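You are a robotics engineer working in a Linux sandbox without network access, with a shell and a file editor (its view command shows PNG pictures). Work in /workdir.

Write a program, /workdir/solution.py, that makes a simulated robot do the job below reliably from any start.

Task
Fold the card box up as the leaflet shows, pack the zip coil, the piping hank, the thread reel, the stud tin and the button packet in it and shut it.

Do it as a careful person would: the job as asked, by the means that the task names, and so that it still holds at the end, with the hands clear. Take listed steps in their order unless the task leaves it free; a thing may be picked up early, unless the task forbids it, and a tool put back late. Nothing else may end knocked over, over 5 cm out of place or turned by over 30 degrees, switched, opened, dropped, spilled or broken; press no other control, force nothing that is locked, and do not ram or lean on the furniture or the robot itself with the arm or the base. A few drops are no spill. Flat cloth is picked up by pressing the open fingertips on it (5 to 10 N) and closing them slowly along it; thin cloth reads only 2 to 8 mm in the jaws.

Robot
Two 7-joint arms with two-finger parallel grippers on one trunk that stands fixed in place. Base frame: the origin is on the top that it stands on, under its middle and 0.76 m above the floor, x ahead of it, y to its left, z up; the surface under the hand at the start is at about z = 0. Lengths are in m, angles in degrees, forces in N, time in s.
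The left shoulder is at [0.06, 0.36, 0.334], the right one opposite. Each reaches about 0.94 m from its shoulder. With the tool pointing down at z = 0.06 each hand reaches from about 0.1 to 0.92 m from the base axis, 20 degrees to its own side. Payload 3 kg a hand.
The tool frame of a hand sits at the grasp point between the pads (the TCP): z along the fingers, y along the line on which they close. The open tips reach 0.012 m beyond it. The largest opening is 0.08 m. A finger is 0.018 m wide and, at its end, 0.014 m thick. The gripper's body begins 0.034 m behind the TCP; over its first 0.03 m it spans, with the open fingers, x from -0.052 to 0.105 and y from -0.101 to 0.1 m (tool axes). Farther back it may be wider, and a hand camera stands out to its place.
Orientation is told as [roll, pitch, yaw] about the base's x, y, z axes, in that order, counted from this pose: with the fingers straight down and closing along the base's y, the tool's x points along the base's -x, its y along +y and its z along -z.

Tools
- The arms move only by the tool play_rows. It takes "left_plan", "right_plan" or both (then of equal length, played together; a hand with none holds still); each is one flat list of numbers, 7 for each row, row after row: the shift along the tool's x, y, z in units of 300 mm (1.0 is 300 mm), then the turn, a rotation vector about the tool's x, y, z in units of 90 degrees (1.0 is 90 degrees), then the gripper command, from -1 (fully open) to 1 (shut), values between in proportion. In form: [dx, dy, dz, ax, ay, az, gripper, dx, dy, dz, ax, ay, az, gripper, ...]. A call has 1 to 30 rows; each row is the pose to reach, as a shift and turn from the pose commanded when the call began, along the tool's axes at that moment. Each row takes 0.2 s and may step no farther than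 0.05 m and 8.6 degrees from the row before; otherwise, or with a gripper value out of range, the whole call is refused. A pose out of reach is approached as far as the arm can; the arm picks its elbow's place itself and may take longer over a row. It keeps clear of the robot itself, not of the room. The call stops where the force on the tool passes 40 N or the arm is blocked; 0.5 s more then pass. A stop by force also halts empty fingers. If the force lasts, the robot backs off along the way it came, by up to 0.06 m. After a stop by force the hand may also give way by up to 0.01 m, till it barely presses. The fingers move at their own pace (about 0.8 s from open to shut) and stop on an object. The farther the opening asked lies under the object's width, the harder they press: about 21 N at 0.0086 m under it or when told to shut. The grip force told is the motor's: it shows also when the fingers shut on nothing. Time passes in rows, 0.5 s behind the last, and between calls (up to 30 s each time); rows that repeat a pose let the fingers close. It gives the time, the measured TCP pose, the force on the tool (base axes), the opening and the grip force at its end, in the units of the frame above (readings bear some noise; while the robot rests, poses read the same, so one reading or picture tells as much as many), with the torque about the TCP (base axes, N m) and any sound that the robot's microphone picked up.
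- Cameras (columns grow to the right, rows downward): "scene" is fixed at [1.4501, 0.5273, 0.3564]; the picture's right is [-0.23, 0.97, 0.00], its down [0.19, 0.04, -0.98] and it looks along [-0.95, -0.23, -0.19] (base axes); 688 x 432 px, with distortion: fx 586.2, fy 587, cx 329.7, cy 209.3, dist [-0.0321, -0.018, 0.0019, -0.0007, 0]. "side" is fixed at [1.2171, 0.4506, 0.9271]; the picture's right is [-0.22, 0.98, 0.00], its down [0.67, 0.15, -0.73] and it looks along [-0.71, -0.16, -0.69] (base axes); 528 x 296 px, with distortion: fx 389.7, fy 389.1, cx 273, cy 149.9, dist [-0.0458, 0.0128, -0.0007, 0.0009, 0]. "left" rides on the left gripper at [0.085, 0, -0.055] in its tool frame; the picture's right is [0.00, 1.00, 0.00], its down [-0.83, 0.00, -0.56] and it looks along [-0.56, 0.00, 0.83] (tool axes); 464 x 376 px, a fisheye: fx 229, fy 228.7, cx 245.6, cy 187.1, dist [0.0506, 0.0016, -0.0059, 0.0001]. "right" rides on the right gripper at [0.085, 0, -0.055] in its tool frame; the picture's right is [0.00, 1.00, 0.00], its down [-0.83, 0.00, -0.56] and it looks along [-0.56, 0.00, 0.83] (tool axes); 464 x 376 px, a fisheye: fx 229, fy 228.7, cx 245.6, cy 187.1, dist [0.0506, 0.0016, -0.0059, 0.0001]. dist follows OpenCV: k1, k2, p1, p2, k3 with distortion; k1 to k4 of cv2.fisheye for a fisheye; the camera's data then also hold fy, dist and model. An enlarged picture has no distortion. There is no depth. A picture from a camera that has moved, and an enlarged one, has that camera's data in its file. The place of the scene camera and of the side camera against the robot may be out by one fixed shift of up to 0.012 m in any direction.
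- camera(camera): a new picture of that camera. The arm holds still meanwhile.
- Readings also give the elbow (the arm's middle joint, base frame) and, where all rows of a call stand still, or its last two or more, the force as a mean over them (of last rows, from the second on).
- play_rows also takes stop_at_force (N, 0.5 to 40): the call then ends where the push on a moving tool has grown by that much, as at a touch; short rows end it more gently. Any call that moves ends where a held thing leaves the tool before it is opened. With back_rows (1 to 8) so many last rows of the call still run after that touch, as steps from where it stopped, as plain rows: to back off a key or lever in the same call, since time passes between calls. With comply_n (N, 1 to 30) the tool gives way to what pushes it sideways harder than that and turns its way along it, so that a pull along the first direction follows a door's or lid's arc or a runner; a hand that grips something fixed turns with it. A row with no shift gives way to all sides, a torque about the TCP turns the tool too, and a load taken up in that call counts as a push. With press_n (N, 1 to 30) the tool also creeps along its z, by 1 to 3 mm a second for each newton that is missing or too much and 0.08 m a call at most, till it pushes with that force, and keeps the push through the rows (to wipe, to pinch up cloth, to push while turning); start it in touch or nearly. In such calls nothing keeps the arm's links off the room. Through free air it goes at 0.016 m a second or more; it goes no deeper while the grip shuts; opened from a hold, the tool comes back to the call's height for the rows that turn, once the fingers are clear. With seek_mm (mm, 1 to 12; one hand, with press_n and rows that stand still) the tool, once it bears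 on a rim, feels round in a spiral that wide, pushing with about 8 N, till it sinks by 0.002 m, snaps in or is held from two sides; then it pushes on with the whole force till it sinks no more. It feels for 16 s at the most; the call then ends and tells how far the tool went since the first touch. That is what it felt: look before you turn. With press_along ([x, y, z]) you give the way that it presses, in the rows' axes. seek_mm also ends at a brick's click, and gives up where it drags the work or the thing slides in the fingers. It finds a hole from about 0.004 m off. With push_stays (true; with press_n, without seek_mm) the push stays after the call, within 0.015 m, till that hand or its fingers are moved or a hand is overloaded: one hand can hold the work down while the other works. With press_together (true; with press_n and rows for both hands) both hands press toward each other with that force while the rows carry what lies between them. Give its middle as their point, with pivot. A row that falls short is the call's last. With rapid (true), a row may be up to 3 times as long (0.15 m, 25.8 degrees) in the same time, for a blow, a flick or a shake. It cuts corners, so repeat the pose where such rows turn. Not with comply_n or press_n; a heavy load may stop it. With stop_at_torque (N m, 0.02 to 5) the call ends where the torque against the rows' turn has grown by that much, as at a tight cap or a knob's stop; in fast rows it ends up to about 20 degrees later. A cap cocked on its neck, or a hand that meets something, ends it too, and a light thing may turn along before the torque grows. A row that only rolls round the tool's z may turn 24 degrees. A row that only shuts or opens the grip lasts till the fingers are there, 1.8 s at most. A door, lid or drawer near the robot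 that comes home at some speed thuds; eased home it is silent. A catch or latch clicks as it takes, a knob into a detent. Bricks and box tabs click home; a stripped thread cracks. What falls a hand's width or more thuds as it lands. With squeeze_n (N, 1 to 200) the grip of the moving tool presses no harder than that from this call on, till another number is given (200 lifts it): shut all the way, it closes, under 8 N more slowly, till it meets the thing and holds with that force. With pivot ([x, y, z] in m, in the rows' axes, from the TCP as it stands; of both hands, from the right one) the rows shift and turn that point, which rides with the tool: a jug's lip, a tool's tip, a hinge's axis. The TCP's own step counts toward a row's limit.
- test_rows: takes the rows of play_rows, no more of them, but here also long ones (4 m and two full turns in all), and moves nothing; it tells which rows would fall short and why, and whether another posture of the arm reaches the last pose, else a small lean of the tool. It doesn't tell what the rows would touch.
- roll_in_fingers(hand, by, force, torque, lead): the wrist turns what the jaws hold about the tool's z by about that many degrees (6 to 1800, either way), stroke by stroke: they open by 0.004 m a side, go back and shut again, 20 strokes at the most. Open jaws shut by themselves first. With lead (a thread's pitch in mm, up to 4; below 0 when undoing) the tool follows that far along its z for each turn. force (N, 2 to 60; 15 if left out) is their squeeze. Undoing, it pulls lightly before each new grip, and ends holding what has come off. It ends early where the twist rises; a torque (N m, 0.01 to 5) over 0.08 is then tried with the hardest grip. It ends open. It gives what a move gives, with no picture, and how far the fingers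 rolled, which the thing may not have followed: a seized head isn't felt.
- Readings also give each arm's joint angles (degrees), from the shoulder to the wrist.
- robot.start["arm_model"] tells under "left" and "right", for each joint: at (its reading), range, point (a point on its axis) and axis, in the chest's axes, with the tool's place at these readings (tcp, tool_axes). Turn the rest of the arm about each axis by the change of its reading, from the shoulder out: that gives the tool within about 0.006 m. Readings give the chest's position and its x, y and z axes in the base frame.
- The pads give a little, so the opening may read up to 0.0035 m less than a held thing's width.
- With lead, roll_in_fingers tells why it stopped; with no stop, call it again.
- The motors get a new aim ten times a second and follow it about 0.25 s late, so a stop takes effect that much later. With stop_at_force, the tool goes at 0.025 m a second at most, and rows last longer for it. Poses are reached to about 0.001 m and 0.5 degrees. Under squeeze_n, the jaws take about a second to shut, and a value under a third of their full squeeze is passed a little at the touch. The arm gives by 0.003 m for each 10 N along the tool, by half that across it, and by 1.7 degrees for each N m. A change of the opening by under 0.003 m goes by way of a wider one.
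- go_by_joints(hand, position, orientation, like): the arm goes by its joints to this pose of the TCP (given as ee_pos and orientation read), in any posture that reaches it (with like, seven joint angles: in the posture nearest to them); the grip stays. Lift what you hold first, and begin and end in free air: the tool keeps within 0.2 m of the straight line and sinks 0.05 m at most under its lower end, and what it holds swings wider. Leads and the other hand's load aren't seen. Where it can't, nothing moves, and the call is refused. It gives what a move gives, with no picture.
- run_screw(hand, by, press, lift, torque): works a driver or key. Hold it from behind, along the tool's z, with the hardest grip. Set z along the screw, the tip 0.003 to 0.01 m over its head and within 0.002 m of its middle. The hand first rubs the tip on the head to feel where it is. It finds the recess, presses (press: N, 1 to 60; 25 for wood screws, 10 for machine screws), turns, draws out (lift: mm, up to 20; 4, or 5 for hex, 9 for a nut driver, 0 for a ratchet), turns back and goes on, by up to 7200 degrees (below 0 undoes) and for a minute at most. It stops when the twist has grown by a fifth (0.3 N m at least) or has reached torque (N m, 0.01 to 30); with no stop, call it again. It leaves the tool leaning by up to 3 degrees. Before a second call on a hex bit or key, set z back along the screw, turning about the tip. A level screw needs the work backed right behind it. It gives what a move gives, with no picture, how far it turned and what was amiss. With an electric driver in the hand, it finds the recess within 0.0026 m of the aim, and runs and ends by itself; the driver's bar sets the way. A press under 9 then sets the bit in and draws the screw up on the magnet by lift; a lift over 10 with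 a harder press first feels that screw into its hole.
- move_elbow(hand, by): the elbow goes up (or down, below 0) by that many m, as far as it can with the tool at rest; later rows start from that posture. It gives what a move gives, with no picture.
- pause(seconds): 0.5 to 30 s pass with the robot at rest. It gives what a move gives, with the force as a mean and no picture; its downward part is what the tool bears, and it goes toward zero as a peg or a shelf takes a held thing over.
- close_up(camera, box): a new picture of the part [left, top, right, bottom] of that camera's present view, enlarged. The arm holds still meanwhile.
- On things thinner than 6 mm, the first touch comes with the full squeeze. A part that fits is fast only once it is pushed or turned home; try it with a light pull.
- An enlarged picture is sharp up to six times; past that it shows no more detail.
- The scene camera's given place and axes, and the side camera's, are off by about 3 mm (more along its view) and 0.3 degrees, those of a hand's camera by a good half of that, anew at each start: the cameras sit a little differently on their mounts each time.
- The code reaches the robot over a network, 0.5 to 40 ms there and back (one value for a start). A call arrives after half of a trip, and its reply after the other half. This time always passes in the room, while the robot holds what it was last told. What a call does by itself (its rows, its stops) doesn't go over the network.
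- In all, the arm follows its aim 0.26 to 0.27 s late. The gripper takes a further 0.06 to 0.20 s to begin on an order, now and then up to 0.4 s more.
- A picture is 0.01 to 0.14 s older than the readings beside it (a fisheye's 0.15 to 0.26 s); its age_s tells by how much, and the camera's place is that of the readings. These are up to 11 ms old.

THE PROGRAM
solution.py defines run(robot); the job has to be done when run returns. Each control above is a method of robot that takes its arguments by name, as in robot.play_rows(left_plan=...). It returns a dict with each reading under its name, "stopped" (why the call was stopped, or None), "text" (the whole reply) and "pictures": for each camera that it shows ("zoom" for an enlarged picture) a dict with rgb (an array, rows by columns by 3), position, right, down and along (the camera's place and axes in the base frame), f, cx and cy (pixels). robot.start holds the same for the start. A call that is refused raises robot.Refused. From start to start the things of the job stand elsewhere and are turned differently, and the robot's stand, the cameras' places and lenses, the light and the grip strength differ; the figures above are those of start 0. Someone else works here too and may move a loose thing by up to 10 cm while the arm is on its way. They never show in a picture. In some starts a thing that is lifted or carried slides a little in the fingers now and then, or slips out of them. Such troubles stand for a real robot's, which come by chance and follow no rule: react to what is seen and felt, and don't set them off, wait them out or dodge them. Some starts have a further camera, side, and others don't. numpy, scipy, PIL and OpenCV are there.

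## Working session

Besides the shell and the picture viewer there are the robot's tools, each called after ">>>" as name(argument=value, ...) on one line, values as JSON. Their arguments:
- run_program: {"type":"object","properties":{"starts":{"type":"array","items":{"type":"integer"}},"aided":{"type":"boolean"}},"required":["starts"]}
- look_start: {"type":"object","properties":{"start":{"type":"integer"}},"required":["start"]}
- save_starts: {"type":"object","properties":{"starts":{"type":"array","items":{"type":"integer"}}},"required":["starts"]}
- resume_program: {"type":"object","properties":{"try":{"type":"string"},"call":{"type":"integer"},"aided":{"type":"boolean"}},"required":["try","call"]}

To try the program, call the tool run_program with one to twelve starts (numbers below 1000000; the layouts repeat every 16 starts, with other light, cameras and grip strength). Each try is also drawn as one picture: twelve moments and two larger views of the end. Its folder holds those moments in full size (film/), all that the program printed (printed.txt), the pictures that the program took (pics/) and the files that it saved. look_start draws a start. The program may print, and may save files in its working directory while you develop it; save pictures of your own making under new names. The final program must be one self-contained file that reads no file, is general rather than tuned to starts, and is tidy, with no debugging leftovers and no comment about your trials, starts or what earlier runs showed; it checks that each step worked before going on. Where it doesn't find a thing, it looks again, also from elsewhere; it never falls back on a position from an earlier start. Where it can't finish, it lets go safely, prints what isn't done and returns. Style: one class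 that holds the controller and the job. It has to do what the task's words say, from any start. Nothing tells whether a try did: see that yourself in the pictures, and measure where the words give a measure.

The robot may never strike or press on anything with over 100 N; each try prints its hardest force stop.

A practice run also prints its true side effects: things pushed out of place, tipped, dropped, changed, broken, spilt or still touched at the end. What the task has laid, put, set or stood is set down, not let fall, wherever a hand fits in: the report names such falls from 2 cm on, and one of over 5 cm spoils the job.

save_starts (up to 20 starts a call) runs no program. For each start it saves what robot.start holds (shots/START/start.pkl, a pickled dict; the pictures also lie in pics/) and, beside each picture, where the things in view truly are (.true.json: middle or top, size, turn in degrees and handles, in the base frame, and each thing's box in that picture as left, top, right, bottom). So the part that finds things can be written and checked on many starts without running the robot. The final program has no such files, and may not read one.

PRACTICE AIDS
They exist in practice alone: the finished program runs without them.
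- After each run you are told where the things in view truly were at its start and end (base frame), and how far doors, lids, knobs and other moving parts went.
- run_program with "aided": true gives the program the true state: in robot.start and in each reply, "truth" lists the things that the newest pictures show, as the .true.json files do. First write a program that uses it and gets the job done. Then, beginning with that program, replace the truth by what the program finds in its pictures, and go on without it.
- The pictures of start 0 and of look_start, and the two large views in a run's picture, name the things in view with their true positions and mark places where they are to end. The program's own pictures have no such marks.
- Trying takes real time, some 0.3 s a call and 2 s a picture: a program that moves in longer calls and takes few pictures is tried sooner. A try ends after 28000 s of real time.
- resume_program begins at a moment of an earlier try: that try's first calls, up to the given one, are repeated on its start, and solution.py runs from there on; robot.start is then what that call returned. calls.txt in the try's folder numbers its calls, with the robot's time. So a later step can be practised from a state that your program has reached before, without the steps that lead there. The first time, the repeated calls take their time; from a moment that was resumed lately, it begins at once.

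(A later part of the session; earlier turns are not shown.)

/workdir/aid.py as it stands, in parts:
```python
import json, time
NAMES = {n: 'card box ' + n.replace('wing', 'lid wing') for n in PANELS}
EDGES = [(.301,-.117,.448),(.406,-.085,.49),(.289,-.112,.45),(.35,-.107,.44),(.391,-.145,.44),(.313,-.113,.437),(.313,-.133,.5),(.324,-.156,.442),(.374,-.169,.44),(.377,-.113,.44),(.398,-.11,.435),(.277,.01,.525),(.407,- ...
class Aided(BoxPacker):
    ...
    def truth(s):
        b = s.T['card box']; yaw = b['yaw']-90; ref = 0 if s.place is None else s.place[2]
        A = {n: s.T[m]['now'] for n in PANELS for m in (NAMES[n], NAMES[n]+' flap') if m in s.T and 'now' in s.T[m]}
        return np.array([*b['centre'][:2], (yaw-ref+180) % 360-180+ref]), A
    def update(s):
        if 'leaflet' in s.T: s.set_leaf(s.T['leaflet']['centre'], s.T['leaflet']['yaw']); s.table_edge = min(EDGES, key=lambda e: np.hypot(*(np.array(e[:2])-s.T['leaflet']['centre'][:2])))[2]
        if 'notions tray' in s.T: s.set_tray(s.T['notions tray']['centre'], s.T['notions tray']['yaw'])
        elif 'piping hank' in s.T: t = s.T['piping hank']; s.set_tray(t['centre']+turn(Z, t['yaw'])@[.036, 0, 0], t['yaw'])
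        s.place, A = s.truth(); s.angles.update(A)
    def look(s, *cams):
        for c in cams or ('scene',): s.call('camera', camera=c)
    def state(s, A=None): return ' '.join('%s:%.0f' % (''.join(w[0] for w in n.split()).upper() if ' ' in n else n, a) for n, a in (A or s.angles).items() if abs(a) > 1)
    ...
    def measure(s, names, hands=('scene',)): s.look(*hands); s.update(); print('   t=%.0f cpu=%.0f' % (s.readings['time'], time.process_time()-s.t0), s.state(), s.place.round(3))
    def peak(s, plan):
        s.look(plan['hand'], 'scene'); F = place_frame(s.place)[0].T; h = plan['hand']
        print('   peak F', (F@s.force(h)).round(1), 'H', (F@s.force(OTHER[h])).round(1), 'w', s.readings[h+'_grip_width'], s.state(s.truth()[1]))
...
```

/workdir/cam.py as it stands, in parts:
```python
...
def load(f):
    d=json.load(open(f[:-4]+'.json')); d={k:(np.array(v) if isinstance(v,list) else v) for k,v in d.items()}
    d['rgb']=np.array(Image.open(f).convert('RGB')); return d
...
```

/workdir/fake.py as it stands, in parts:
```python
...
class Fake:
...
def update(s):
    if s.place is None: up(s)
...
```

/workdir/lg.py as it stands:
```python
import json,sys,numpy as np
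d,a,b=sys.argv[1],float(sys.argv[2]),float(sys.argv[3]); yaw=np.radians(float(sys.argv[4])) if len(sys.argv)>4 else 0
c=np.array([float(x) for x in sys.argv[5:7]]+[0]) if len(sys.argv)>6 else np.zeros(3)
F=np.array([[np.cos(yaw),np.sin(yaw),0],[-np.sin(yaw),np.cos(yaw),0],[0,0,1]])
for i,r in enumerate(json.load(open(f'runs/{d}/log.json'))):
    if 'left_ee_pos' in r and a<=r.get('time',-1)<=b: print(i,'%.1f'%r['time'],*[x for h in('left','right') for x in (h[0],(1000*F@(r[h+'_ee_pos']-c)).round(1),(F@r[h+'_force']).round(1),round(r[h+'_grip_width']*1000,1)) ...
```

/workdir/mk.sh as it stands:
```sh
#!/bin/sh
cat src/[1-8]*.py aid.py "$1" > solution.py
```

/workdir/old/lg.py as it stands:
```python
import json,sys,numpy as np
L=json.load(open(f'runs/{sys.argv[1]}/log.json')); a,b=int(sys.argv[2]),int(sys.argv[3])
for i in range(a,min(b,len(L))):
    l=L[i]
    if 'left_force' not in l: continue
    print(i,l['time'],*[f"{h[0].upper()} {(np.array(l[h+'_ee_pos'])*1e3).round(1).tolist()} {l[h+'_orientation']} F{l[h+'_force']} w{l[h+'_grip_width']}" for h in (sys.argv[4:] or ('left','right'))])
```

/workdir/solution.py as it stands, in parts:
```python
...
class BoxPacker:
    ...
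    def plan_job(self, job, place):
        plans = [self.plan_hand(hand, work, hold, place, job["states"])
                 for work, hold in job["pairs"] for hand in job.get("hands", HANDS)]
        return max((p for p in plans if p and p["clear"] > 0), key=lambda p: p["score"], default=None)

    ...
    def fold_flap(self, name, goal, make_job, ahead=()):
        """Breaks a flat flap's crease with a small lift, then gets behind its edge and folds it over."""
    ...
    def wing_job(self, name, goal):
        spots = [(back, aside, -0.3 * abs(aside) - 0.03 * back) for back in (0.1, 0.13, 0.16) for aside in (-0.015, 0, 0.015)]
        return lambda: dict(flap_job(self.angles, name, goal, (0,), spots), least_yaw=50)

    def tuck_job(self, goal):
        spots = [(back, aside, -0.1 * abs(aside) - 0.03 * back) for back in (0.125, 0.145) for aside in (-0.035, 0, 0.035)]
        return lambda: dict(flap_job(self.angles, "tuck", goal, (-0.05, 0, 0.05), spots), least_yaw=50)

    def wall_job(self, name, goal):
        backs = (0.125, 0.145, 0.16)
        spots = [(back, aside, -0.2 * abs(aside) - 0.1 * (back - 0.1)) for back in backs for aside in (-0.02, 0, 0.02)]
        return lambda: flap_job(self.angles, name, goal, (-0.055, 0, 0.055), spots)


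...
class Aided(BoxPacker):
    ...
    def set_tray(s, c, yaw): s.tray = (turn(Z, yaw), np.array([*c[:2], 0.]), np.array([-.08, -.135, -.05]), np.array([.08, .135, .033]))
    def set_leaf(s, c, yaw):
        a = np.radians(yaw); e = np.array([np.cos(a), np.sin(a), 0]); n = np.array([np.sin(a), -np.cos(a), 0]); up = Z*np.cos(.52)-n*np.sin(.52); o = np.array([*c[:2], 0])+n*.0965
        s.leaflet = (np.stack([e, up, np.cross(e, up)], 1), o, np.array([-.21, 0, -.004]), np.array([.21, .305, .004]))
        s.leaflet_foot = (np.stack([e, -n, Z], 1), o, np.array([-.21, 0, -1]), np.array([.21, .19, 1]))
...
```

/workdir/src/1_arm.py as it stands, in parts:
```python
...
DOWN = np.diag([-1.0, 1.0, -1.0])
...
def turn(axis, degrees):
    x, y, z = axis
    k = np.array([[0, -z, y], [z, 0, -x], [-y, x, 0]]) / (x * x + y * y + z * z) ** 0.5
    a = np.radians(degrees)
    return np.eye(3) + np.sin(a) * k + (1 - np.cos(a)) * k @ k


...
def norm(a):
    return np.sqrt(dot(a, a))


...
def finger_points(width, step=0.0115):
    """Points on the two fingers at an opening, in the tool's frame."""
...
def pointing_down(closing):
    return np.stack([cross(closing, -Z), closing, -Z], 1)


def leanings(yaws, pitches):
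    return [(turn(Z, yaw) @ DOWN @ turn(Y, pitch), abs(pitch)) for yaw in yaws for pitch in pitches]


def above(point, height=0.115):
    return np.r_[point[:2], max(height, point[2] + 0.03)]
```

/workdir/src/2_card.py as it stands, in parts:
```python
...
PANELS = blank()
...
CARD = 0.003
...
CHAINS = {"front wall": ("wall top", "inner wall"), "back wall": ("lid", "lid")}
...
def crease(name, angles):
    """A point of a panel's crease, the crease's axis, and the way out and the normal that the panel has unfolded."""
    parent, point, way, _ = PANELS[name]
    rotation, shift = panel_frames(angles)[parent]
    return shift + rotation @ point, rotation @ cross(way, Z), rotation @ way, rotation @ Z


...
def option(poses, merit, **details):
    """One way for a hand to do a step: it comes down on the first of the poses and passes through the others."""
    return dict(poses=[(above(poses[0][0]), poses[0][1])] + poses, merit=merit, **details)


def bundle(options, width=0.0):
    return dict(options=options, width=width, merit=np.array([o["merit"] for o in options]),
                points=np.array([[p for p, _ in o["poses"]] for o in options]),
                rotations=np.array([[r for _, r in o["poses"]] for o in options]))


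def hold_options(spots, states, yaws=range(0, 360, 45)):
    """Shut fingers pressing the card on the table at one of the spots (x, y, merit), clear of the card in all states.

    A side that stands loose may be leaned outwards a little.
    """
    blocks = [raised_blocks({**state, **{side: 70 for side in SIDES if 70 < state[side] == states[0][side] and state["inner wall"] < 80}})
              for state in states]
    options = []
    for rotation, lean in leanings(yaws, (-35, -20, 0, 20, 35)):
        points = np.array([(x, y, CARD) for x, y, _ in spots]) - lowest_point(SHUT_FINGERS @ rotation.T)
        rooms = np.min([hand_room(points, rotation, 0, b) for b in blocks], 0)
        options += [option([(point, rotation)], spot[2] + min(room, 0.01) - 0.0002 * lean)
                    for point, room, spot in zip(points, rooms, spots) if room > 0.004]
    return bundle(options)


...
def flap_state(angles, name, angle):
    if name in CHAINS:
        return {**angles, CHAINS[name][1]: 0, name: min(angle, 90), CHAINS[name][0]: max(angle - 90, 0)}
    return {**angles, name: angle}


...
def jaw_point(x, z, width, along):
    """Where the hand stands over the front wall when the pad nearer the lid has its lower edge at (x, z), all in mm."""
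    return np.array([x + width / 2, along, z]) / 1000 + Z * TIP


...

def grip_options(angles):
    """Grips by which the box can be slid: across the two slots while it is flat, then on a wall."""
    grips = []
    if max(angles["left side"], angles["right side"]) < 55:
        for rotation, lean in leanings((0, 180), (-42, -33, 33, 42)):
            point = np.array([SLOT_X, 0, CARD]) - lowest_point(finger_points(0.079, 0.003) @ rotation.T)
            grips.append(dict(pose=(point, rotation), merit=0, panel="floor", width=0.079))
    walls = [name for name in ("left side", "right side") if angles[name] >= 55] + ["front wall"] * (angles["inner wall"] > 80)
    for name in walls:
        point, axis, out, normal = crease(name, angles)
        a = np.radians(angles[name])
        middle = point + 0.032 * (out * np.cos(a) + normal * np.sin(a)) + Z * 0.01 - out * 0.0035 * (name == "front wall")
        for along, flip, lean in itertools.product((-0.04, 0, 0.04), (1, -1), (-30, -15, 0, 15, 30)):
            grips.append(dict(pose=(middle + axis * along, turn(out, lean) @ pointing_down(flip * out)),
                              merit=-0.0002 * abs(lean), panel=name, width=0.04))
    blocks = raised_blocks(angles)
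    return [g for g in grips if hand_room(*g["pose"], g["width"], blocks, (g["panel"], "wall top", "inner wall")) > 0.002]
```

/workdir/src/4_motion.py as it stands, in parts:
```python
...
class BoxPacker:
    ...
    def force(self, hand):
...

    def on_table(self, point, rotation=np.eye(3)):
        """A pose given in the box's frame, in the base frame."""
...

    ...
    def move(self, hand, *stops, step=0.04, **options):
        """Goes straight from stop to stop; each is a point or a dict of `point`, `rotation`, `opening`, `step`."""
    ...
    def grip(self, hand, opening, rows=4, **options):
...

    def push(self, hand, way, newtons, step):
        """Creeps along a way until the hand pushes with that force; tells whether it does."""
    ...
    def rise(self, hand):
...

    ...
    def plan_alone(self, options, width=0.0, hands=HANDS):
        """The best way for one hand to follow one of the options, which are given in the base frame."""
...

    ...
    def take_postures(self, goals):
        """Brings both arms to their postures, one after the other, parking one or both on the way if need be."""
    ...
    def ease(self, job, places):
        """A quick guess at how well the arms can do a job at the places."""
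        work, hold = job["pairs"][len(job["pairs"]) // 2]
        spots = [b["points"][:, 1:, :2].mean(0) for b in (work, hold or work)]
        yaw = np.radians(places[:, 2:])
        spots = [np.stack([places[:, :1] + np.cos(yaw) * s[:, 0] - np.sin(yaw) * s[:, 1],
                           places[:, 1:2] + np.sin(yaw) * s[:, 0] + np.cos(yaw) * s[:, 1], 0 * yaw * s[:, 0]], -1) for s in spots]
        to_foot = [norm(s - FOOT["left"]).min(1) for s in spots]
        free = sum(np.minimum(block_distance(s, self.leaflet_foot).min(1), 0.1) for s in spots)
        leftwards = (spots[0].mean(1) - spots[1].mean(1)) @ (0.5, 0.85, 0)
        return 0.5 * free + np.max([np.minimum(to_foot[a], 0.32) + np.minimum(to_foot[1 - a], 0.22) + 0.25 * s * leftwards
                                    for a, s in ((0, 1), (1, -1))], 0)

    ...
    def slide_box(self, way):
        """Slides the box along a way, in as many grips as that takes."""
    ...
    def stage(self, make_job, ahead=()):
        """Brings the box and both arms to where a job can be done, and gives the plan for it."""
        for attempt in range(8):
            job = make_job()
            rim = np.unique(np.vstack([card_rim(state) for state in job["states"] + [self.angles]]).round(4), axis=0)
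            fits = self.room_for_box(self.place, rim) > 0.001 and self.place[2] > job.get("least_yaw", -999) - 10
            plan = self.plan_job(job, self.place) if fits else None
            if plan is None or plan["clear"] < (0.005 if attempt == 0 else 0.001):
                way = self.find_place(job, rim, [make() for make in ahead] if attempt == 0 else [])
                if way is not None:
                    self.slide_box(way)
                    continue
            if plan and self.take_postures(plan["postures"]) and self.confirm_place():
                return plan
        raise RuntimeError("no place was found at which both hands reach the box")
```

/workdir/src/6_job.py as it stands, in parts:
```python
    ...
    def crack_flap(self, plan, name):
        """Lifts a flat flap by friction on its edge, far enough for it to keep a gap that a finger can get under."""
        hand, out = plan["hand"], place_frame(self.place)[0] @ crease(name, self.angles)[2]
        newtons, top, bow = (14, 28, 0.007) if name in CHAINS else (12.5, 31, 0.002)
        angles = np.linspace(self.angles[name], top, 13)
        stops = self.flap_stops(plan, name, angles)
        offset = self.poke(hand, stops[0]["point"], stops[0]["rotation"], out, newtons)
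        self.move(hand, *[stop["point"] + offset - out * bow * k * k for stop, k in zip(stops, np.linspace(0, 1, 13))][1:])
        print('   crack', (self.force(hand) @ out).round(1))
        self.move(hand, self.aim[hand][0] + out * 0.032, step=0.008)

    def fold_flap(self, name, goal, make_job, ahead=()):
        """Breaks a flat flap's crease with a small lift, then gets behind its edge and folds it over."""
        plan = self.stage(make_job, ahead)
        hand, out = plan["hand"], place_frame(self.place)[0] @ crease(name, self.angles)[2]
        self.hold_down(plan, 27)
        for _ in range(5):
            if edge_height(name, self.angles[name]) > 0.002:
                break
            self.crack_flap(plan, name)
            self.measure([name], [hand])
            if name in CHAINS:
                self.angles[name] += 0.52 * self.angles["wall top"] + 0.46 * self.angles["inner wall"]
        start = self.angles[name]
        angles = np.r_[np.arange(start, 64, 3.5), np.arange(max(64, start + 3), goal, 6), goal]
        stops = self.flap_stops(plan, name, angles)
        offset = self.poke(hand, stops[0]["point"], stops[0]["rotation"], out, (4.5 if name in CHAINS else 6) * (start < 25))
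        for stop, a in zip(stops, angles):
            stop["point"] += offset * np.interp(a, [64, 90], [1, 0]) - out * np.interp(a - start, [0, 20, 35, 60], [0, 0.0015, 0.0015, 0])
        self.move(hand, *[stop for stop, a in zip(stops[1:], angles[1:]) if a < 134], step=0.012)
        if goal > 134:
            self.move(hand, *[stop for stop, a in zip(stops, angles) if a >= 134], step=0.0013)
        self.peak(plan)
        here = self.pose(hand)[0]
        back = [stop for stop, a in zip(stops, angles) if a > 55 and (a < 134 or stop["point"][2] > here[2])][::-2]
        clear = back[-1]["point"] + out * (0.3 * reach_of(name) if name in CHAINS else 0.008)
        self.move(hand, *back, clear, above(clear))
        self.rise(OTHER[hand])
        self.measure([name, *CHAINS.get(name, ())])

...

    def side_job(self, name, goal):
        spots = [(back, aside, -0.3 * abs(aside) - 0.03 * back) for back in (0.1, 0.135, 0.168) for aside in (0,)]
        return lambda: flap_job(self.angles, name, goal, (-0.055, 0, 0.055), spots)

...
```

>>> resume_program(try="runs/047_start4", call=115, aided=true)

```text
start 4: the program crashed; ended at 538 s after 157 calls; force stops 1, the hardest at 40 N; side effects: none; picture: runs/053_start4/film.png
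truly, at the start (base frame, m): card box middle [0.279, 0.179, 0.002], turned 112.0 degrees; zip coil middle [0.6, 0.366, 0.017], turned -175.0 degrees; card box inside top [0.278, 0.178, 0.003], turned 112.0 degrees; piping hank middle [0.607, 0.276, 0.016], turned -175.0 degrees; thread reel middle [0.527, 0.32, 0.018], turned -175.0 degrees; stud tin middle [0.538, 0.211, 0.015], turned -175.0 degrees; button packet middle [0.615, 0.182, 0.016], turned -175.0 degrees; card box right front ear middle [0.335, 0.34, 0.002], turned to -0.0 degrees (shut 90.0, open 0.0); card box inner wall middle [0.439, 0.245, 0.002], turned to -0.0 degrees (shut 90.0, open 0.0); card box wall top middle [0.412, 0.233, 0.002], turned to -0.0 degrees (shut 90.0, open 0.0); card box front wall middle [0.384, 0.222, 0.002], turned to -0.0 degrees (shut 90.0, open 0.0); card box right side middle [0.231, 0.297, 0.002], turned to 0.0 degrees (shut 90.0, open 0.0); leaflet middle [0.391, -0.145, 0.133], turned 172.0 degrees; card box left front ear middle [0.432, 0.103, 0.002], turned to -0.0 degrees (shut 90.0, open 0.0); notions tray middle [0.571, 0.274, 0.006], turned -175.0 degrees; iron heat dial middle [0.92, -0.035, 0.087], turned to 0.0 degrees (shut 0.0, open 270.0)
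truly, at the end (base frame, m): card box middle [0.287, 0.338, 0.002], turned -156.0 degrees; zip coil middle [0.6, 0.366, 0.017], turned -175.0 degrees; card box inside top [0.288, 0.336, 0.003], turned -156.0 degrees; piping hank middle [0.607, 0.276, 0.016], turned -175.0 degrees; thread reel middle [0.527, 0.32, 0.018], turned -175.0 degrees; stud tin middle [0.538, 0.211, 0.015], turned -175.0 degrees; button packet middle [0.615, 0.182, 0.016], turned -175.0 degrees; card box right lid wing middle [0.286, 0.091, 0.021], turned to 74.1 degrees (shut 90.0, open 0.0); card box left lid wing middle [0.467, 0.172, 0.022], turned to 93.6 degrees (shut 90.0, open 0.0); card box lid middle [0.378, 0.136, 0.002], turned to 0.0 degrees (shut 90.0, open 0.0); card box lid flap middle [0.42, 0.041, 0.002], turned to 0.2 degrees (shut 90.0, open 0.0); card box left back ear middle [0.391, 0.285, 0.028], turned to 75.8 degrees (shut 90.0, open 0.0); card box right back ear middle [0.258, 0.225, 0.027], turned to 74.3 degrees (shut 90.0, open 0.0); card box back wall middle [0.334, 0.234, 0.002], turned to -0.0 degrees (shut 90.0, open 0.0); notions tray middle [0.571, 0.274, 0.006], turned -175.0 degrees; leaflet middle [0.391, -0.145, 0.133], turned 172.0 degrees
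truly, parts that move: card box right front ear turns from 90 (shut) to 0 (open) degrees: -0 at the start, -0 to 90 on the way, 89.6 at the end; card box inner wall turns from 90 (shut) to 0 (open) degrees: -0 at the start, -0 to 108.3 on the way, 91.5 at the end; card box wall top turns from 90 (shut) to 0 (open) degrees: -0 at the start, -0 to 93.6 on the way, 87.7 at the end; card box front wall turns from 90 (shut) to 0 (open) degrees: -0 at the start, -0 to 90.4 on the way, 89.5 at the end; card box right side turns from 90 (shut) to 0 (open) degrees: 0 at the start, 0 to 91.5 on the way, 91.4 at the end; card box left front ear turns from 90 (shut) to 0 (open) degrees: -0 at the start, -0 to 90 on the way, 89.6 at the end; iron heat dial turns from 0 (shut) to 270 (open) degrees: 0 at the start, 0 to 0 on the way, 0 at the end; card box right back ear turns from 90 (shut) to 0 (open) degrees: -38.7 at the start, -40.9 to 143.4 on the way, 74.3 at the end
.015] [  0.   0. 180.]
   pinch 0.0031 [-4.2 -0.2  1.3]
   peak F [-6.1 -1.4 -3. ] H [ 4.6  1.5 10.6] w 0.0032 FW:90 WT:88 IW:92 BW:-6 LS:91 LFE:90 LBE:76 RS:89 RW:1 RFE:90 RBE:143
   peak F [-1.1  0.2  0. ] H [ 3.  -0.6 12.1] w 0.0026 FW:90 WT:88 IW:92 LS:91 LFE:90 LBE:76 RS:92 RW:1 RFE:90 RBE:82
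   t=377 cpu=9 FW:90 WT:88 IW:92 LS:91 LFE:90 LBE:76 RS:91 RW:1 RFE:90 RBE:75 [  0.379   0.103 -47.   ]
left wing
  slide [  0.379   0.103 -47.   ] -> [ 0.27   0.355 84.   ] room 0.013 cpu=16
   at [ 0.269  0.356 84.   ]
  left works, clear 0.017 [ 0.  0. 90.] hold [-0.235  0.061  0.018] [  0. -20. -45.]
   crack 11.6
   t=443 cpu=19 FW:90 WT:88 IW:92 LS:91 LW:13 LFE:90 LBE:76 RS:91 RW:1 RFE:90 RBE:74 [ 0.267  0.358 84.   ]
   peak F [ 1.5  1.1 15.7] H [-2.6  5.  24.3] w 0.0001 FW:90 WT:88 IW:92 LS:91 LW:172 LFE:90 LBE:76 RS:91 RFE:90 RBE:74
   t=466 cpu=19 FW:90 WT:88 IW:92 LS:91 LW:94 LFE:90 LBE:76 RS:91 RFE:90 RBE:74 [ 0.268  0.358 84.   ]
right wing
  slide [ 0.268  0.358 84.   ] -> [  0.285   0.34  114.   ] room 0.016 cpu=23
   at [  0.286   0.338 114.   ]
  right works, clear 0.012 [-15.   0. -90.] hold [-0.253 -0.064  0.015] [ 0.  0. 90.]
   crack 11.3
   t=513 cpu=24 FW:90 WT:88 IW:92 LS:91 LW:94 LFE:90 LBE:76 RS:91 RW:12 RFE:90 RBE:74 [  0.287   0.338 114.   ]
   peak F [ 0.5 -3.3  5.5] H [ 3.2 -2.9 24.9] w 0.0 FW:90 WT:88 IW:92 LS:91 LW:94 LFE:90 LBE:76 RS:91 RW:172 RFE:90 RBE:74
   t=538 cpu=24 FW:90 WT:88 IW:92 LS:91 LW:94 LFE:90 LBE:76 RS:91 RW:74 RFE:90 RBE:74 [  0.287   0.338 114.   ]
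tuck
Traceback (most recent call last):
  File "solution.py", line 1106, in run
    try: b.locate_box(); print(b.state()); job(b)
                                           ~~~^^^
  File "solution.py", line 1115, in job
    print('tuck'); b.fold_flap('tuck', 180, b.tuck_job(180))
                   ~~~~~~~~~~~^^^^^^^^^^^^^^^^^^^^^^^^^^^^^^
  File "solution.py", line 975, in fold_flap
    plan = self.stage(make_job, ahead)
  File "solution.py", line 1101, in stage
    p = super().stage(*a); ori = lambda R: Rotation.from_matrix(R@DOWN).as_euler('xyz', degrees=True).round()
  File "solution.py", line 932, in stage
    raise RuntimeError("no place was found at which both hands reach the box")
RuntimeError: no place was found at which both hands reach the box
```

```bash
cd /workdir; cat runs/053_start4/printed.txt | head -32; tail -5 runs/053_start4/calls.txt
```

```text
   at [  0.283   0.209 -61.   ]
FW:44 WT:14 IW:1 LFE:78 RS:83 RFE:79 RBE:-39
FW:44 WT:14 IW:1 LFE:78 RS:83 RFE:79 RBE:-39
roll
  right works, clear 0.011 [ 0.  0. 90.] hold [-0.17   0.06   0.018] [ 0. 35. 45.]
   w 36 0.0364
   w 28 0.0293
   w 20 0.0215
   w 14 0.0177
   w 0 0.0089
!! heard: click, click
   t=284 cpu=1 FW:90 WT:88 IW:91 LS:82 LFE:90 LBE:-34 RS:83 RFE:90 RBE:-39 [  0.285   0.208 -61.   ]
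left back ear
  slide [  0.285   0.208 -61.   ] -> [ 3.3e-01  7.0e-02 -9.0e+01] room 0.007 cpu=4
   at [ 3.25e-01  7.00e-02 -9.00e+01]
  right works, clear 0.014 [  -4.    3. -146.] hold [-0.22   0.07   0.018] [  0.  35. 120.]
   pinch 0.003 [ 3.8  2.6 -0.1]
   peak F [-5.9  4.8 -0.8] H [ 2.7 -4.3 15.1] w 0.0025 FW:90 WT:88 IW:91 BW:-8 LS:89 LFE:90 LBE:147 RS:89 RFE:90 RBE:-39
   peak F [-1.7  1.7 -1.3] H [ 3.8 -2.3 15.1] w 0.0025 FW:90 WT:88 IW:91 BW:-1 LS:92 LFE:90 LBE:82 RS:89 RW:1 RFE:90 RBE:-39
STOP stopped in row 1 (left hand): the force on the tool passed its limit at 40 
   t=332 cpu=5 FW:90 WT:88 IW:91 LS:91 LFE:90 LBE:76 RS:89 RW:1 RFE:90 RBE:-39 [ 3.22e-01  7.00e-02 -9.10e+01]
right back ear
  slide [ 3.22e-01  7.00e-02 -9.10e+01] -> [  0.375   0.1   -48.   ] room 0.008 cpu=8
   at [  0.375   0.101 -48.   ]
  left works, clear 0.009 [ -4.  11. -40.] hold [-0.22  -0.07   0.015] [  0.   0. 180.]
   pinch 0.0031 [-4.2 -0.2  1.3]
   peak F [-6.1 -1.4 -3. ] H [ 4.6  1.5 10.6] w 0.0032 FW:90 WT:88 IW:92 BW:-6 LS:91 LFE:90 LBE:76 RS:89 RW:1 RFE:90 RBE:143
   peak F [-1.1  0.2  0. ] H [ 3.  -0.6 12.1] w 0.0026 FW:90 WT:88 IW:92 LS:91 LFE:90 LBE:76 RS:92 RW:1 RFE:90 RBE:82
   t=377 cpu=9 FW:90 WT:88 IW:92 LS:91 LFE:90 LBE:76 RS:91 RW:1 RFE:90 RBE:75 [  0.379   0.103 -47.   ]
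left wing
  slide [  0.379   0.103 -47.   ] -> [ 0.27   0.355 84.   ] room 0.013 cpu=16
   at [ 0.269  0.356 84.   ]
268 533.2 s camera
269 533.2 s camera
270 536.6 s play_rows
271 538.5 s play_rows
272 538.5 s camera
```

View /workdir/runs/053_start4/film.png

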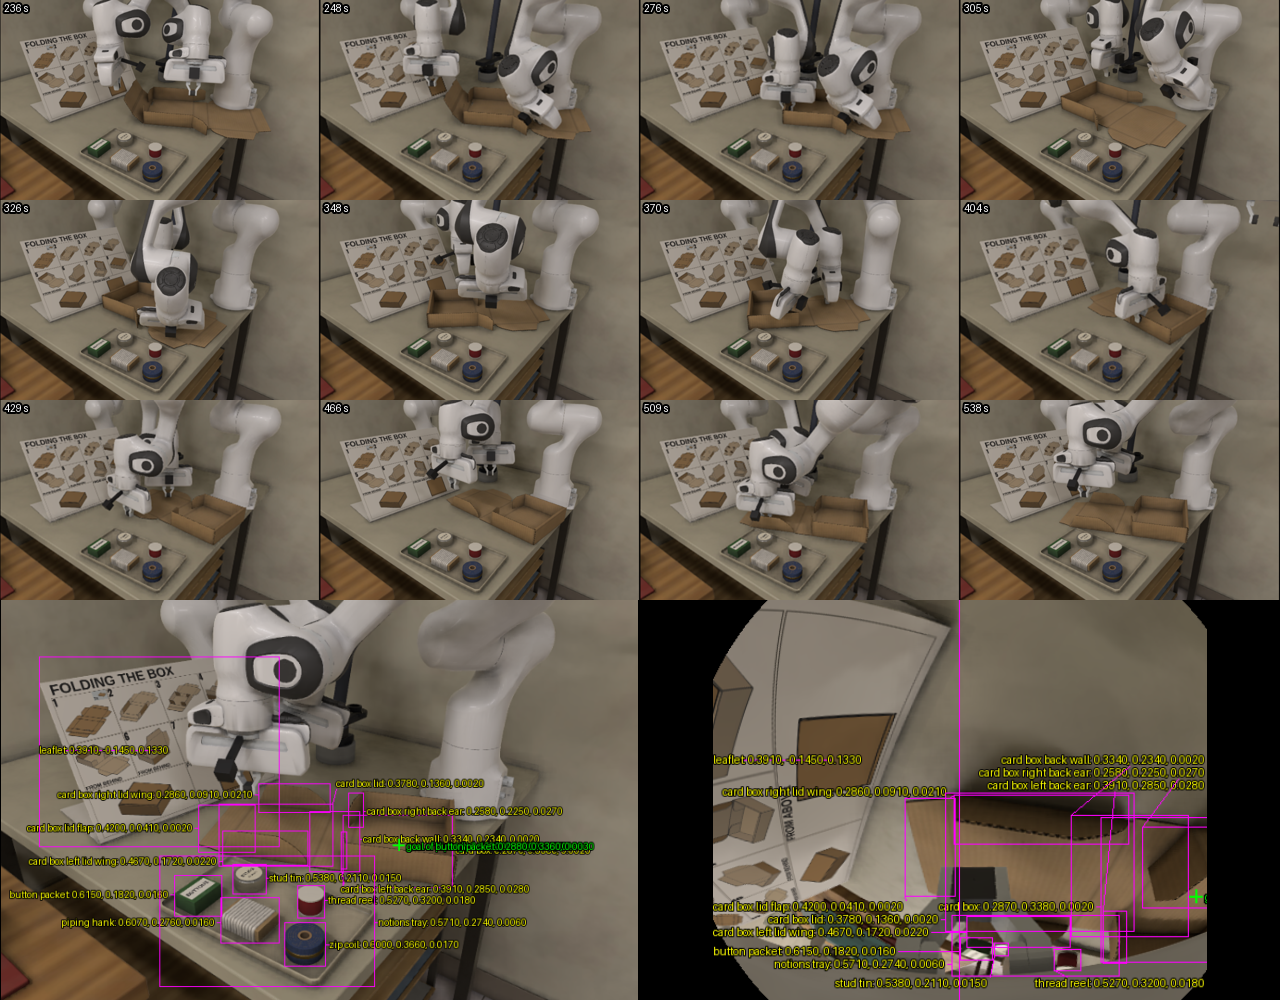

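```bash
cd /workdir; export OMP_NUM_THREADS=1 OPENBLAS_NUM_THREADS=1; python3 lg.py 053_start4 505 540 114 .287 .338; echo; python3 lg.py 053_start4 322 334 -90 .325 .07; cat > t.py <<'EOF'
import json,time
from solution import *
from fake import Fake
f=Fake(4); l=json.load(open('runs/053_start4/log.json'))[-1]; f.start.update(l); f.st.update(l)
b=Aided(f); b.update(); b.place=np.array([.287,.338,114.]); b.angles.update({'left side':91,'right side':91,'left front ear':90,'right front ear':90,'left back ear':76,'right back ear':74, 'front wall':90,'wall top':88,'inner wall':92,'left wing':94,'right wing':74})
for rw in (74,90):
  b.angles['right wing']=rw
  for g in (180,150,120):
    job=b.tuck_job(g)(); print(rw,g,[(len(w['options']),len(h['options'])) for w,h in job['pairs']])
    for p in ([.287,.338,114.],[.27,.36,90.],[.3,.38,84.],[.3,.4,100.]):
        pl=b.plan_job(job,np.array(p)); print('   ',p,pl and (pl['clear'].round(4),pl['hand']))
EOF
python3 t.py
```

```text
140 505.9 l [-253.2  -63.    15. ] [ 7.5  0.3 26.8] 0.0 r [-248.3  150.2   16.8] [ 1.2  3.3 -0.6] 0.0
141 507.9 l [-253.4  -63.2   15.1] [ 5.3 -1.8 26.6] 0.0 r [-248.4  149.4   15.7] [-0.9 10.5 -0.4] 0.0
142 509.0 l [-253.1  -63.4   15. ] [ 4.4 -2.3 25.7] 0.0 r [-248.6  149.2   15.7] [ 0.8 11.8  0.4] 0.0
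143 511.9 l [-253.3  -64.    15. ] [ 2.6 -2.5 25.7] 0.0 r [-248.8  140.4   40.2] [-2.7 11.3  0.7] 0.0
144 513.2 l [-253.3  -64.    15. ] [ 4.5 -3.5 26.1] 0.0 r [-248.5  169.    41.3] [-1.   0.5  0.1] 0.0
146 514.9 l [-253.4  -64.    15. ] [ 2.8 -4.1 24.8] 0.0 r [-248.5  155.9   17. ] [-0.4 -1.   0.1] 0.0
147 516.8 l [-253.4  -63.9   15. ] [ 3.5 -3.5 25. ] 0.0 r [-248.7  150.9   15.4] [-0.4 -0.2  0.6] 0.0
148 518.3 l [-253.4  -63.9   15. ] [ 2.7 -3.3 24.8] 0.0 r [-249.3  149.    15.5] [1.4 1.5 0.5] 0.0
149 519.6 l [-253.4  -63.9   15. ] [ 2.9 -3.9 24.1] 0.0 r [-248.9  148.9   15.4] [-0.1  3.4 -0.1] 0.0
150 520.8 l [-253.4  -63.9   15. ] [ 1.8 -3.4 24.9] 0.0 r [-249.   148.8   15.4] [-0.8  5.5  1.9] 0.0
151 526.7 l [-253.5  -63.9   15. ] [ 1.9 -4.1 25.2] 0.0 r [-248.8   68.4   51.6] [0.  2.3 2.2] 0.0
152 533.2 l [-253.6  -63.8   15. ] [ 3.2 -2.9 24.9] 0.0 r [-248.7   60.6   23.5] [ 0.5 -3.3  5.5] 0.0
155 536.6 l [-253.6  -63.8   15. ] [ 2.7 -3.6 25. ] 0.0 r [-247.6  134.4  114.8] [-0.8  0.9 -0.4] 0.0
156 538.5 l [-254.1  -63.5  116. ] [0.3 0.3 0.3] 0.0 r [-247.6  134.1  114.8] [ 0.6 -0.1 -0.5] 0.0

47 322.5 l [-218.9   69.    17.8] [ 3.6 -5.  14.3] 0.0 r [-78.  -60.8  48.6] [-2.9  4.1 -4.2] 2.4
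48 325.7 l [-219.    69.3   17.8] [ 2.7 -4.3 15.1] 0.0 r [-46.2 -83.   47.7] [-5.9  4.8 -0.8] 2.5
51 328.2 l [-218.7   70.4   18.3] [ 3.8 -2.3 15.1] 0.0 r [-90.1 -56.3  44.9] [-1.7  1.7 -1.3] 2.5
54 329.0 l [-219.5   70.9   18.3] [ 0.5 -0.5  0. ] 0.0 r [-90.1 -56.4  44.8] [ 0.2 -0.1 -0.5] 29.6
55 330.1 l [-219.8   70.7   18.3] [-0.  -0.5  0.9] 0.0 r [-89.  -55.  113.3] [ 0.3  0.6 -0.4] 29.6
56 331.6 l [-218.8   73.6  119.4] [-0.2  1.8 -0.4] 0.0 r [-89.4 -55.1 112.6] [0.  0.8 0.5] 29.6
74 180 [(24, 12), (28, 31), (28, 16)]
    [0.287, 0.338, 114.0] None
    [0.27, 0.36, 90.0] None
    [0.3, 0.38, 84.0] None
    [0.3, 0.4, 100.0] None
74 150 [(38, 11), (38, 29), (40, 15)]
    [0.287, 0.338, 114.0] None
    [0.27, 0.36, 90.0] None
    [0.3, 0.38, 84.0] None
    [0.3, 0.4, 100.0] None
74 120 [(38, 8), (42, 19), (40, 12)]
    [0.287, 0.338, 114.0] (np.float64(0.0044), 'right')
    [0.27, 0.36, 90.0] None
    [0.3, 0.38, 84.0] None
    [0.3, 0.4, 100.0] (np.float64(0.0044), 'right')
90 180 [(24, 13), (16, 26), (30, 13)]
    [0.287, 0.338, 114.0] None
    [0.27, 0.36, 90.0] None
    [0.3, 0.38, 84.0] None
    [0.3, 0.4, 100.0] None
90 150 [(38, 12), (36, 26), (40, 12)]
    [0.287, 0.338, 114.0] None
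    [0.27, 0.36, 90.0] None
    [0.3, 0.38, 84.0] None
    [0.3, 0.4, 100.0] None
90 120 [(38, 9), (44, 17), (40, 9)]
    [0.287, 0.338, 114.0] (np.float64(0.0044), 'right')
    [0.27, 0.36, 90.0] None
    [0.3, 0.38, 84.0] None
    [0.3, 0.4, 100.0] (np.float64(0.0044), 'right')
```

```bash
cd /workdir; export OMP_NUM_THREADS=1 OPENBLAS_NUM_THREADS=1; python3 - <<'EOF'
import re
p='src/1_arm.py'; s=open(p).read()
s=s.replace('''def leanings(yaws, pitches):
    return [(turn(Z, yaw) @ DOWN @ turn(Y, pitch), abs(pitch)) for yaw in yaws for pitch in pitches]''','''def leanings(yaws, pitches, rolls=(0,)):
    return [(turn(Z, yaw) @ DOWN @ turn(X, roll) @ turn(Y, pitch), abs(pitch) + abs(roll))
            for yaw in yaws for pitch in pitches for roll in rolls]''')
open(p,'w').write(s)
p='src/2_card.py'; s=open(p).read()
s=s.replace('''    for rotation, lean in leanings(yaws, (-35, -20, 0, 20, 35)):''','''    for rotation, lean in leanings(yaws, (-35, -20, 0, 20, 35), (0, -14, 14) if "tuck" in blocks[0] else (0,)):''')
s=s.replace('''def grip_options(angles):''','''def shut_path(angles):
    """The way of the open hand that shuts the lid: the rear finger pushes it, the front one steers the tuck in."""
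    corner = 1000 * crease("tuck", angles)[0][[0, 2]]
    arc = [(-93 + r * np.cos(a), 55.5 + r * np.sin(a)) for r, a in zip((140, 138, 132, 122, 105), np.radians([95, 80, 65, 50, 37]))]
    stops = [corner + (-18, 40), corner + (-18, -14)] + [p for p in arc if p[0] > corner[0]] + [(-9.5, 98), (-9.5, 76), (4, 66), (4, 58)]
    return [jaw_point(x, z, 80, 0) for x, z in stops]


def shut_job(angles):
    path = shut_path(angles)
    options = [dict(poses=[(path[i], turn(X, lean) @ pointing_down(flip * X)) for i in (0, 1, 3, -4, -1)], merit=-0.0005 * abs(lean))
               for flip in (1, -1) for lean in (0,)]
    return dict(pairs=[(bundle(options, 0.08), None)], states=[angles] + [{**angles, "back wall": 85, "lid": b} for b in (15, 50)])


# What is packed, in order: its width between the jaws, its other side (None if it is round), its height, its spot in the box.
GOODS = {"thread reel": (0.038, None, 0.028, (-0.001, 0.012)),
         "piping hank": (0.052, 0.066, 0.024, (-0.037, -0.043)),
         "button packet": (0.055, 0.040, 0.024, (-0.048, 0.041)),
         "zip coil": (0.050, None, 0.026, (0.041, -0.043)),
         "stud tin": (0.050, None, 0.022, (0.041, 0.043))}
GRIP_HEIGHT = 0.024


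def pack_job(angles):
    spots = [np.r_[spot, CARD + GRIP_HEIGHT] for *_, spot in GOODS.values()]
    options = [option([(spot, pointing_down(flip * Y)) for spot in spots], 0) for flip in (1, -1)]
    return dict(pairs=[(bundle(options, 0.06), None)], states=[angles])


def grip_options(angles):''')
open(p,'w').write(s)
p='src/4_motion.py'; s=open(p).read()
s=s.replace('''                if way is not None:
                    self.slide_box(way)
                    continue
''','''                if way is not None:
                    self.slide_box(way)
                    continue
                if plan is None:
                    break
''')
s=s.replace('''        work, hold = job["pairs"][len(job["pairs"]) // 2]
''','''        pairs = [(work, hold) for work, hold in job["pairs"] if work["options"] and (hold is None or hold["options"])]
        if not pairs:
            return np.zeros(len(places))
        work, hold = pairs[len(pairs) // 2]
''')
open(p,'w').write(s)
p='src/6_job.py'; s=open(p).read()
s=s.replace('''        self.move(hand, *back, clear, above(clear))
''','''        self.move(hand, *back, step=0.008)
        self.peak(plan)
        self.move(hand, clear, above(clear))
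''')
s=s.replace('''newtons, top, bow = (14, 28, 0.007) if name in CHAINS else (12.5, 31, 0.002)''','''newtons, top, bow = {"front wall": (14, 28, 0.007), "back wall": (8, 28, 0.006)}.get(name, (12.5, 31, 0.002))''')
s=s.replace('''            if name in CHAINS:
                self.angles[name] += 0.52 * self.angles["wall top"] + 0.46 * self.angles["inner wall"]
''','''            if name == "front wall":
                self.angles[name] += 0.52 * self.angles["wall top"] + 0.46 * self.angles["inner wall"]
            if name == "back wall":
                self.angles[name] += 0.76 * self.angles["lid"]
''')
s=s.replace('''    def side_job(self''','''    def pack(self, name):
        width, length, _, spot = GOODS[name]
        centre, yaw = self.goods[name]
        source, (target, _) = np.r_[centre, 0.004 + GRIP_HEIGHT], self.on_table(np.r_[spot, CARD + GRIP_HEIGHT])
        options = []
        for start, flip in itertools.product((yaw, yaw + 180) if length else range(0, 360, 20), (0, 180)):
            spin = (self.place[2] + flip - start + 180) % 360 - 180
            fingers = source + finger_points(0.08) @ (turn(Z, start) @ DOWN).T
            room = min([norm(fingers[:, :2] - c).min() - np.hypot(GOODS[n][0], GOODS[n][1] or 0) / 2
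                        for n, (c, _) in self.goods.items() if n != name] + [0.01])
            carry = [(above(source + (target - source) * k), turn(Z, start + spin * k) @ DOWN) for k in np.linspace(0, 1, 5)]
            if room > -0.004:
                options.append(option([(source, carry[0][1])] + carry + [(target, carry[-1][1])], room - 0.00005 * abs(spin)))
        plan = self.plan_alone(options, 0.08)
        if plan is None or not self.take_postures(plan["postures"]):
            return False
        hand = plan["hand"]
        stops = [dict(zip(("point", "rotation"), self.on_table(*pose))) for pose in plan["work"]["poses"]]
        self.move(hand, dict(stops[0], opening=0.08), dict(stops[1], step=0.02), squeeze_n=200)
        self.grip(hand, 0, 5, squeeze_n=14)
        print('   grip', self.readings[f"{hand}_grip_width"], self.force(hand))
        self.move(hand, *stops[2:-1], step=0.025)
        print('   carried', self.readings[f"{hand}_grip_width"], self.force(hand))
        self.move(hand, target + Z * 0.01, dict(stops[-1], step=0.004), step=0.02)
        print('   set', self.readings[f"{hand}_grip_width"], self.force(hand))
        self.grip(hand, self.readings[f"{hand}_grip_width"] + 0.009, 3, squeeze_n=200)
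        self.rise(hand)
        del self.goods[name]
        return True

    def shut_lid(self):
        plan = self.stage(lambda: shut_job(self.angles))
        hand, rotation = plan["hand"], self.on_table(*plan["work"]["poses"][0])[1]
        path = [self.on_table(point)[0] for point in shut_path(self.angles)]
        self.move(hand, dict(point=path[0], rotation=rotation, opening=0.08), path[1], step=0.02, squeeze_n=200)
        for point in path[2:-4]:
            self.move(hand, point, step=0.01)
            self.peak(plan)
        for point in [path[-4], (path[-4] + path[-3]) / 2] + path[-3:]:
            self.move(hand, point, step=0.004)
            self.peak(plan)
        self.push(hand, -Z, 10, 0.001)
        self.peak(plan)
        self.rise(hand)
        self.measure(["lid"], [hand, "scene"])

    def side_job(self''')
open(p,'w').write(s)
p='aid.py'; s=open(p).read()
s=s.replace('''        s.place, A = s.truth(); s.angles.update(A)
''','''        s.place, A = s.truth(); s.angles.update(A)
    def find_goods(s): s.goods = {n: (np.array(s.T[n]['centre'][:2]), s.T[n]['yaw']+(90 if (s.T[n]['size'][0]-GOODS[n][0])**2 < (s.T[n]['size'][1]-GOODS[n][0])**2 else 0)) for n in GOODS}
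''')
s=s.replace("NAMES = {n: 'card box ' + n.replace('wing', 'lid wing') for n in PANELS}","NAMES = {n: 'card box ' + n.replace('wing', 'lid wing').replace('tuck', 'lid flap') for n in PANELS}")
s=s.replace("for m in (NAMES[n], NAMES[n]+' flap') if","for m in (NAMES[n],) if")
open(p,'w').write(s)
EOF
python3 - <<'EOF'
import json
for t in json.load(open('/workdir/shots/4/pics/000_scene.true.json'))['things']: print({k:v for k,v in t.items() if k not in('box',)})
EOF
grep -n "" runs/053_start4/calls.txt | sed -n '200,232p'
```

```text
{'name': 'card box', 'centre': [0.279, 0.179, 0.002], 'size': [0.203, 0.173, 0.003], 'yaw': 112.0, 'tilt': 0, 'foot_top_z': [0.0, 0.003]}
{'name': 'zip coil', 'centre': [0.6, 0.366, 0.017], 'size': [0.05, 0.05, 0.026], 'yaw': -175.0, 'tilt': 0, 'foot_top_z': [0.004, 0.03]}
{'name': 'card box inside', 'top': [0.278, 0.178, 0.003], 'size': [0.176, 0.136], 'yaw': 112.0}
{'name': 'piping hank', 'centre': [0.607, 0.276, 0.016], 'size': [0.052, 0.066, 0.024], 'yaw': -175.0, 'tilt': 0, 'foot_top_z': [0.004, 0.028]}
{'name': 'thread reel', 'centre': [0.527, 0.32, 0.018], 'size': [0.038, 0.038, 0.028], 'yaw': -175.0, 'tilt': 0, 'foot_top_z': [0.004, 0.032]}
{'name': 'stud tin', 'centre': [0.538, 0.211, 0.015], 'size': [0.05, 0.05, 0.022], 'yaw': -175.0, 'tilt': 0, 'foot_top_z': [0.004, 0.026]}
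{'name': 'button packet', 'centre': [0.615, 0.182, 0.016], 'size': [0.055, 0.04, 0.024], 'yaw': -175.0, 'tilt': 0, 'foot_top_z': [0.004, 0.028]}
{'name': 'card box right front ear', 'centre': [0.335, 0.34, 0.002], 'handles': [[0.357, 0.345, 0.002]], 'moves': 'turns', 'axis': [0.38, -0.92, 0.0], 'pivot': [0.307, 0.329, 0.002], 'now': -0.0, 'shut_open': [90.0, 0.0]}
{'name': 'card box inner wall', 'centre': [0.439, 0.245, 0.002], 'handles': [[0.456, 0.251, 0.002]], 'moves': 'turns', 'axis': [0.38, -0.92, 0.0], 'pivot': [0.415, 0.235, 0.002], 'now': -0.0, 'shut_open': [90.0, 0.0]}
{'name': 'card box wall top', 'centre': [0.412, 0.233, 0.002], 'moves': 'turns', 'axis': [0.38, -0.92, 0.0], 'pivot': [0.408, 0.232, 0.002], 'now': -0.0, 'shut_open': [90.0, 0.0]}
{'name': 'card box front wall', 'centre': [0.384, 0.222, 0.002], 'moves': 'turns', 'axis': [0.38, -0.92, 0.0], 'pivot': [0.359, 0.212, 0.002], 'now': -0.0, 'shut_open': [90.0, 0.0]}
{'name': 'card box right side', 'centre': [0.231, 0.297, 0.002], 'moves': 'turns', 'axis': [0.92, 0.38, 0.0], 'pivot': [0.241, 0.273, 0.002], 'now': 0.0, 'shut_open': [90.0, 0.0]}
{'name': 'leaflet', 'centre': [0.391, -0.145, 0.133], 'size': [0.42, 0.193, 0.265], 'yaw': 172.0, 'tilt': 0, 'foot_top_z': [0.0, 0.265]}
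{'name': 'card box left front ear', 'centre': [0.432, 0.103, 0.002], 'handles': [[0.449, 0.122, 0.002]], 'moves': 'turns', 'axis': [0.38, -0.92, 0.0], 'pivot': [0.405, 0.091, 0.002], 'now': -0.0, 'shut_open': [90.0, 0.0]}
{'name': 'notions tray', 'centre': [0.571, 0.274, 0.006], 'size': [0.16, 0.27, 0.012], 'yaw': -175.0, 'tilt': 0, 'foot_top_z': [0.0, 0.012]}
{'name': 'iron heat dial', 'centre': [0.92, -0.035, 0.087], 'handles': [[0.92, -0.035, 0.088]], 'moves': 'turns', 'axis': [0.0, 0.0, -1.0], 'pivot': [0.92, -0.035, 0.082], 'now': 0.0, 'shut_open': [0.0, 270.0]}
200:200 391.1 s go_by_joints
201:201 392.2 s play_rows
202:202 393.6 s play_rows
203:203 396.7 s play_rows
204:204 403.7 s play_rows
205:205 404.5 s play_rows
206:206 406.0 s play_rows
207:207 407.3 s play_rows
208:208 407.3 s camera
209:209 414.4 s go_by_joints
210:210 415.9 s go_by_joints
211:211 417.7 s go_by_joints
212:212 421.0 s go_by_joints
213:213 424.3 s play_rows
214:214 425.9 s play_rows
215:215 427.4 s play_rows
216:216 429.3 s play_rows
217:217 431.2 s play_rows
218:218 433.4 s play_rows
219:219 435.3 s play_rows
220:220 436.4 s play_rows
221:221 437.5 s play_rows
222:222 438.5 s play_rows
223:223 441.4 s play_rows
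224:224 442.7 s play_rows
225:225 442.7 s camera
226:226 444.3 s play_rows
227:227 446.2 s play_rows
228:228 447.5 s play_rows
229:229 449.1 s play_rows
230:230 454.8 s play_rows
231:231 460.9 s play_rows
232:232 460.9 s camera
```

```bash
cd /workdir; export OMP_NUM_THREADS=1 OPENBLAS_NUM_THREADS=1; cat > e.py <<'EOF'
def job(b):
    b.set_leaf((.391,-.145),172); b.set_tray((.571,.274),-175); b.table_edge=.44
    b.angles.update({'left side':91,'right side':91,'left front ear':90,'right front ear':90,'left back ear':76,'right back ear':74, 'front wall':90,'wall top':88,'inner wall':92})
    b.goods = {'zip coil':((.6,.366),0),'piping hank':((.607,.276),-85),'thread reel':((.527,.32),0),'stud tin':((.538,.211),0),'button packet':((.615,.182),-85)}
    b.goods = {n: (np.array(c), y) for n, (c, y) in b.goods.items()}
    print('tuck'); b.fold_flap('tuck', 180, b.tuck_job(180))
    for n in ('left wing', 'right wing'): print(n); b.fold_flap(n, 180, b.wing_job(n, 180), [b.wing_job('right wing', 180)] if n[0] == 'l' else [])
    print('back'); b.fold_flap('back wall', 125, b.wall_job('back wall', 125))
    print('pack'); b.stage(lambda: pack_job(b.angles), [lambda: shut_job(b.angles)])
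    for n in GOODS: print(n, b.pack(n))
    print('shut'); b.shut_lid()
EOF
./mk.sh e.py; cat > t.py <<'EOF'
import json,time
from solution import *
from fake import Fake
f=Fake(4); l=[r for r in json.load(open('runs/053_start4/log.json')) if r.get('time',0)<407.4][-1]; f.start.update(l); f.st.update(l)
b=Aided(f); b.update(); b.place=np.array([.269,.356,84.]); job(b)
EOF
time python3 t.py
```

```text
tuck
  slide [ 0.269  0.356 84.   ] -> [ 0.36  0.43 84.  ] room 0.013 cpu=5
   at [ 0.36  0.43 84.  ]
  right works, clear 0.013 [0. 0. 0.] hold [-0.163 -0.015  0.018] [  0. -20. 180.]
   crack -0.7
   t=52 cpu=7 [ 0.36  0.43 84.  ]
left wing
  slide [ 0.36  0.43 84.  ] -> [ 0.345  0.385 84.   ] room 0.013 cpu=15
   at [ 0.345  0.385 84.   ]
  left works, clear 0.008 [ 0.  0. 90.] hold [-0.241  0.061  0.018] [-0. 20. 45.]
   crack 0.6
   t=103 cpu=18 [ 0.345  0.385 84.   ]
right wing
  slide [ 0.345  0.385 84.   ] -> [  0.255   0.415 114.   ] room 0.023 cpu=22
   at [  0.255   0.415 114.   ]
  right works, clear 0.017 [ -8.   0. -90.] hold [-0.248 -0.068  0.021] [ 15. -19. 130.]
   crack -0.5
   t=158 cpu=24 [  0.255   0.415 114.   ]
back
  slide [  0.255   0.415 114.   ] -> [  0.345   0.31  102.   ] room 0.021 cpu=33
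   at [  0.345   0.31  102.   ]
  right works, clear 0.007 [-15.   0. 180.] hold [ 0.045 -0.102  0.043] [  0. -30. 180.]
   crack -0.6
   t=218 cpu=36 [  0.345   0.31  102.   ]
pack
  slide [  0.345   0.31  102.   ] -> [3.45e-01 1.15e-01 1.80e+02] room 0.011 cpu=38
   at [3.45e-01 1.15e-01 1.80e+02]
  right works, clear 0.018 [  0.   0. 180.]
thread reel False
piping hank False
button packet False
zip coil False
stud tin False
shut
  right works, clear 0.018 [  0.   0. -90.]
real	0m39.996s
user	0m34.669s
sys	0m5.207s
```

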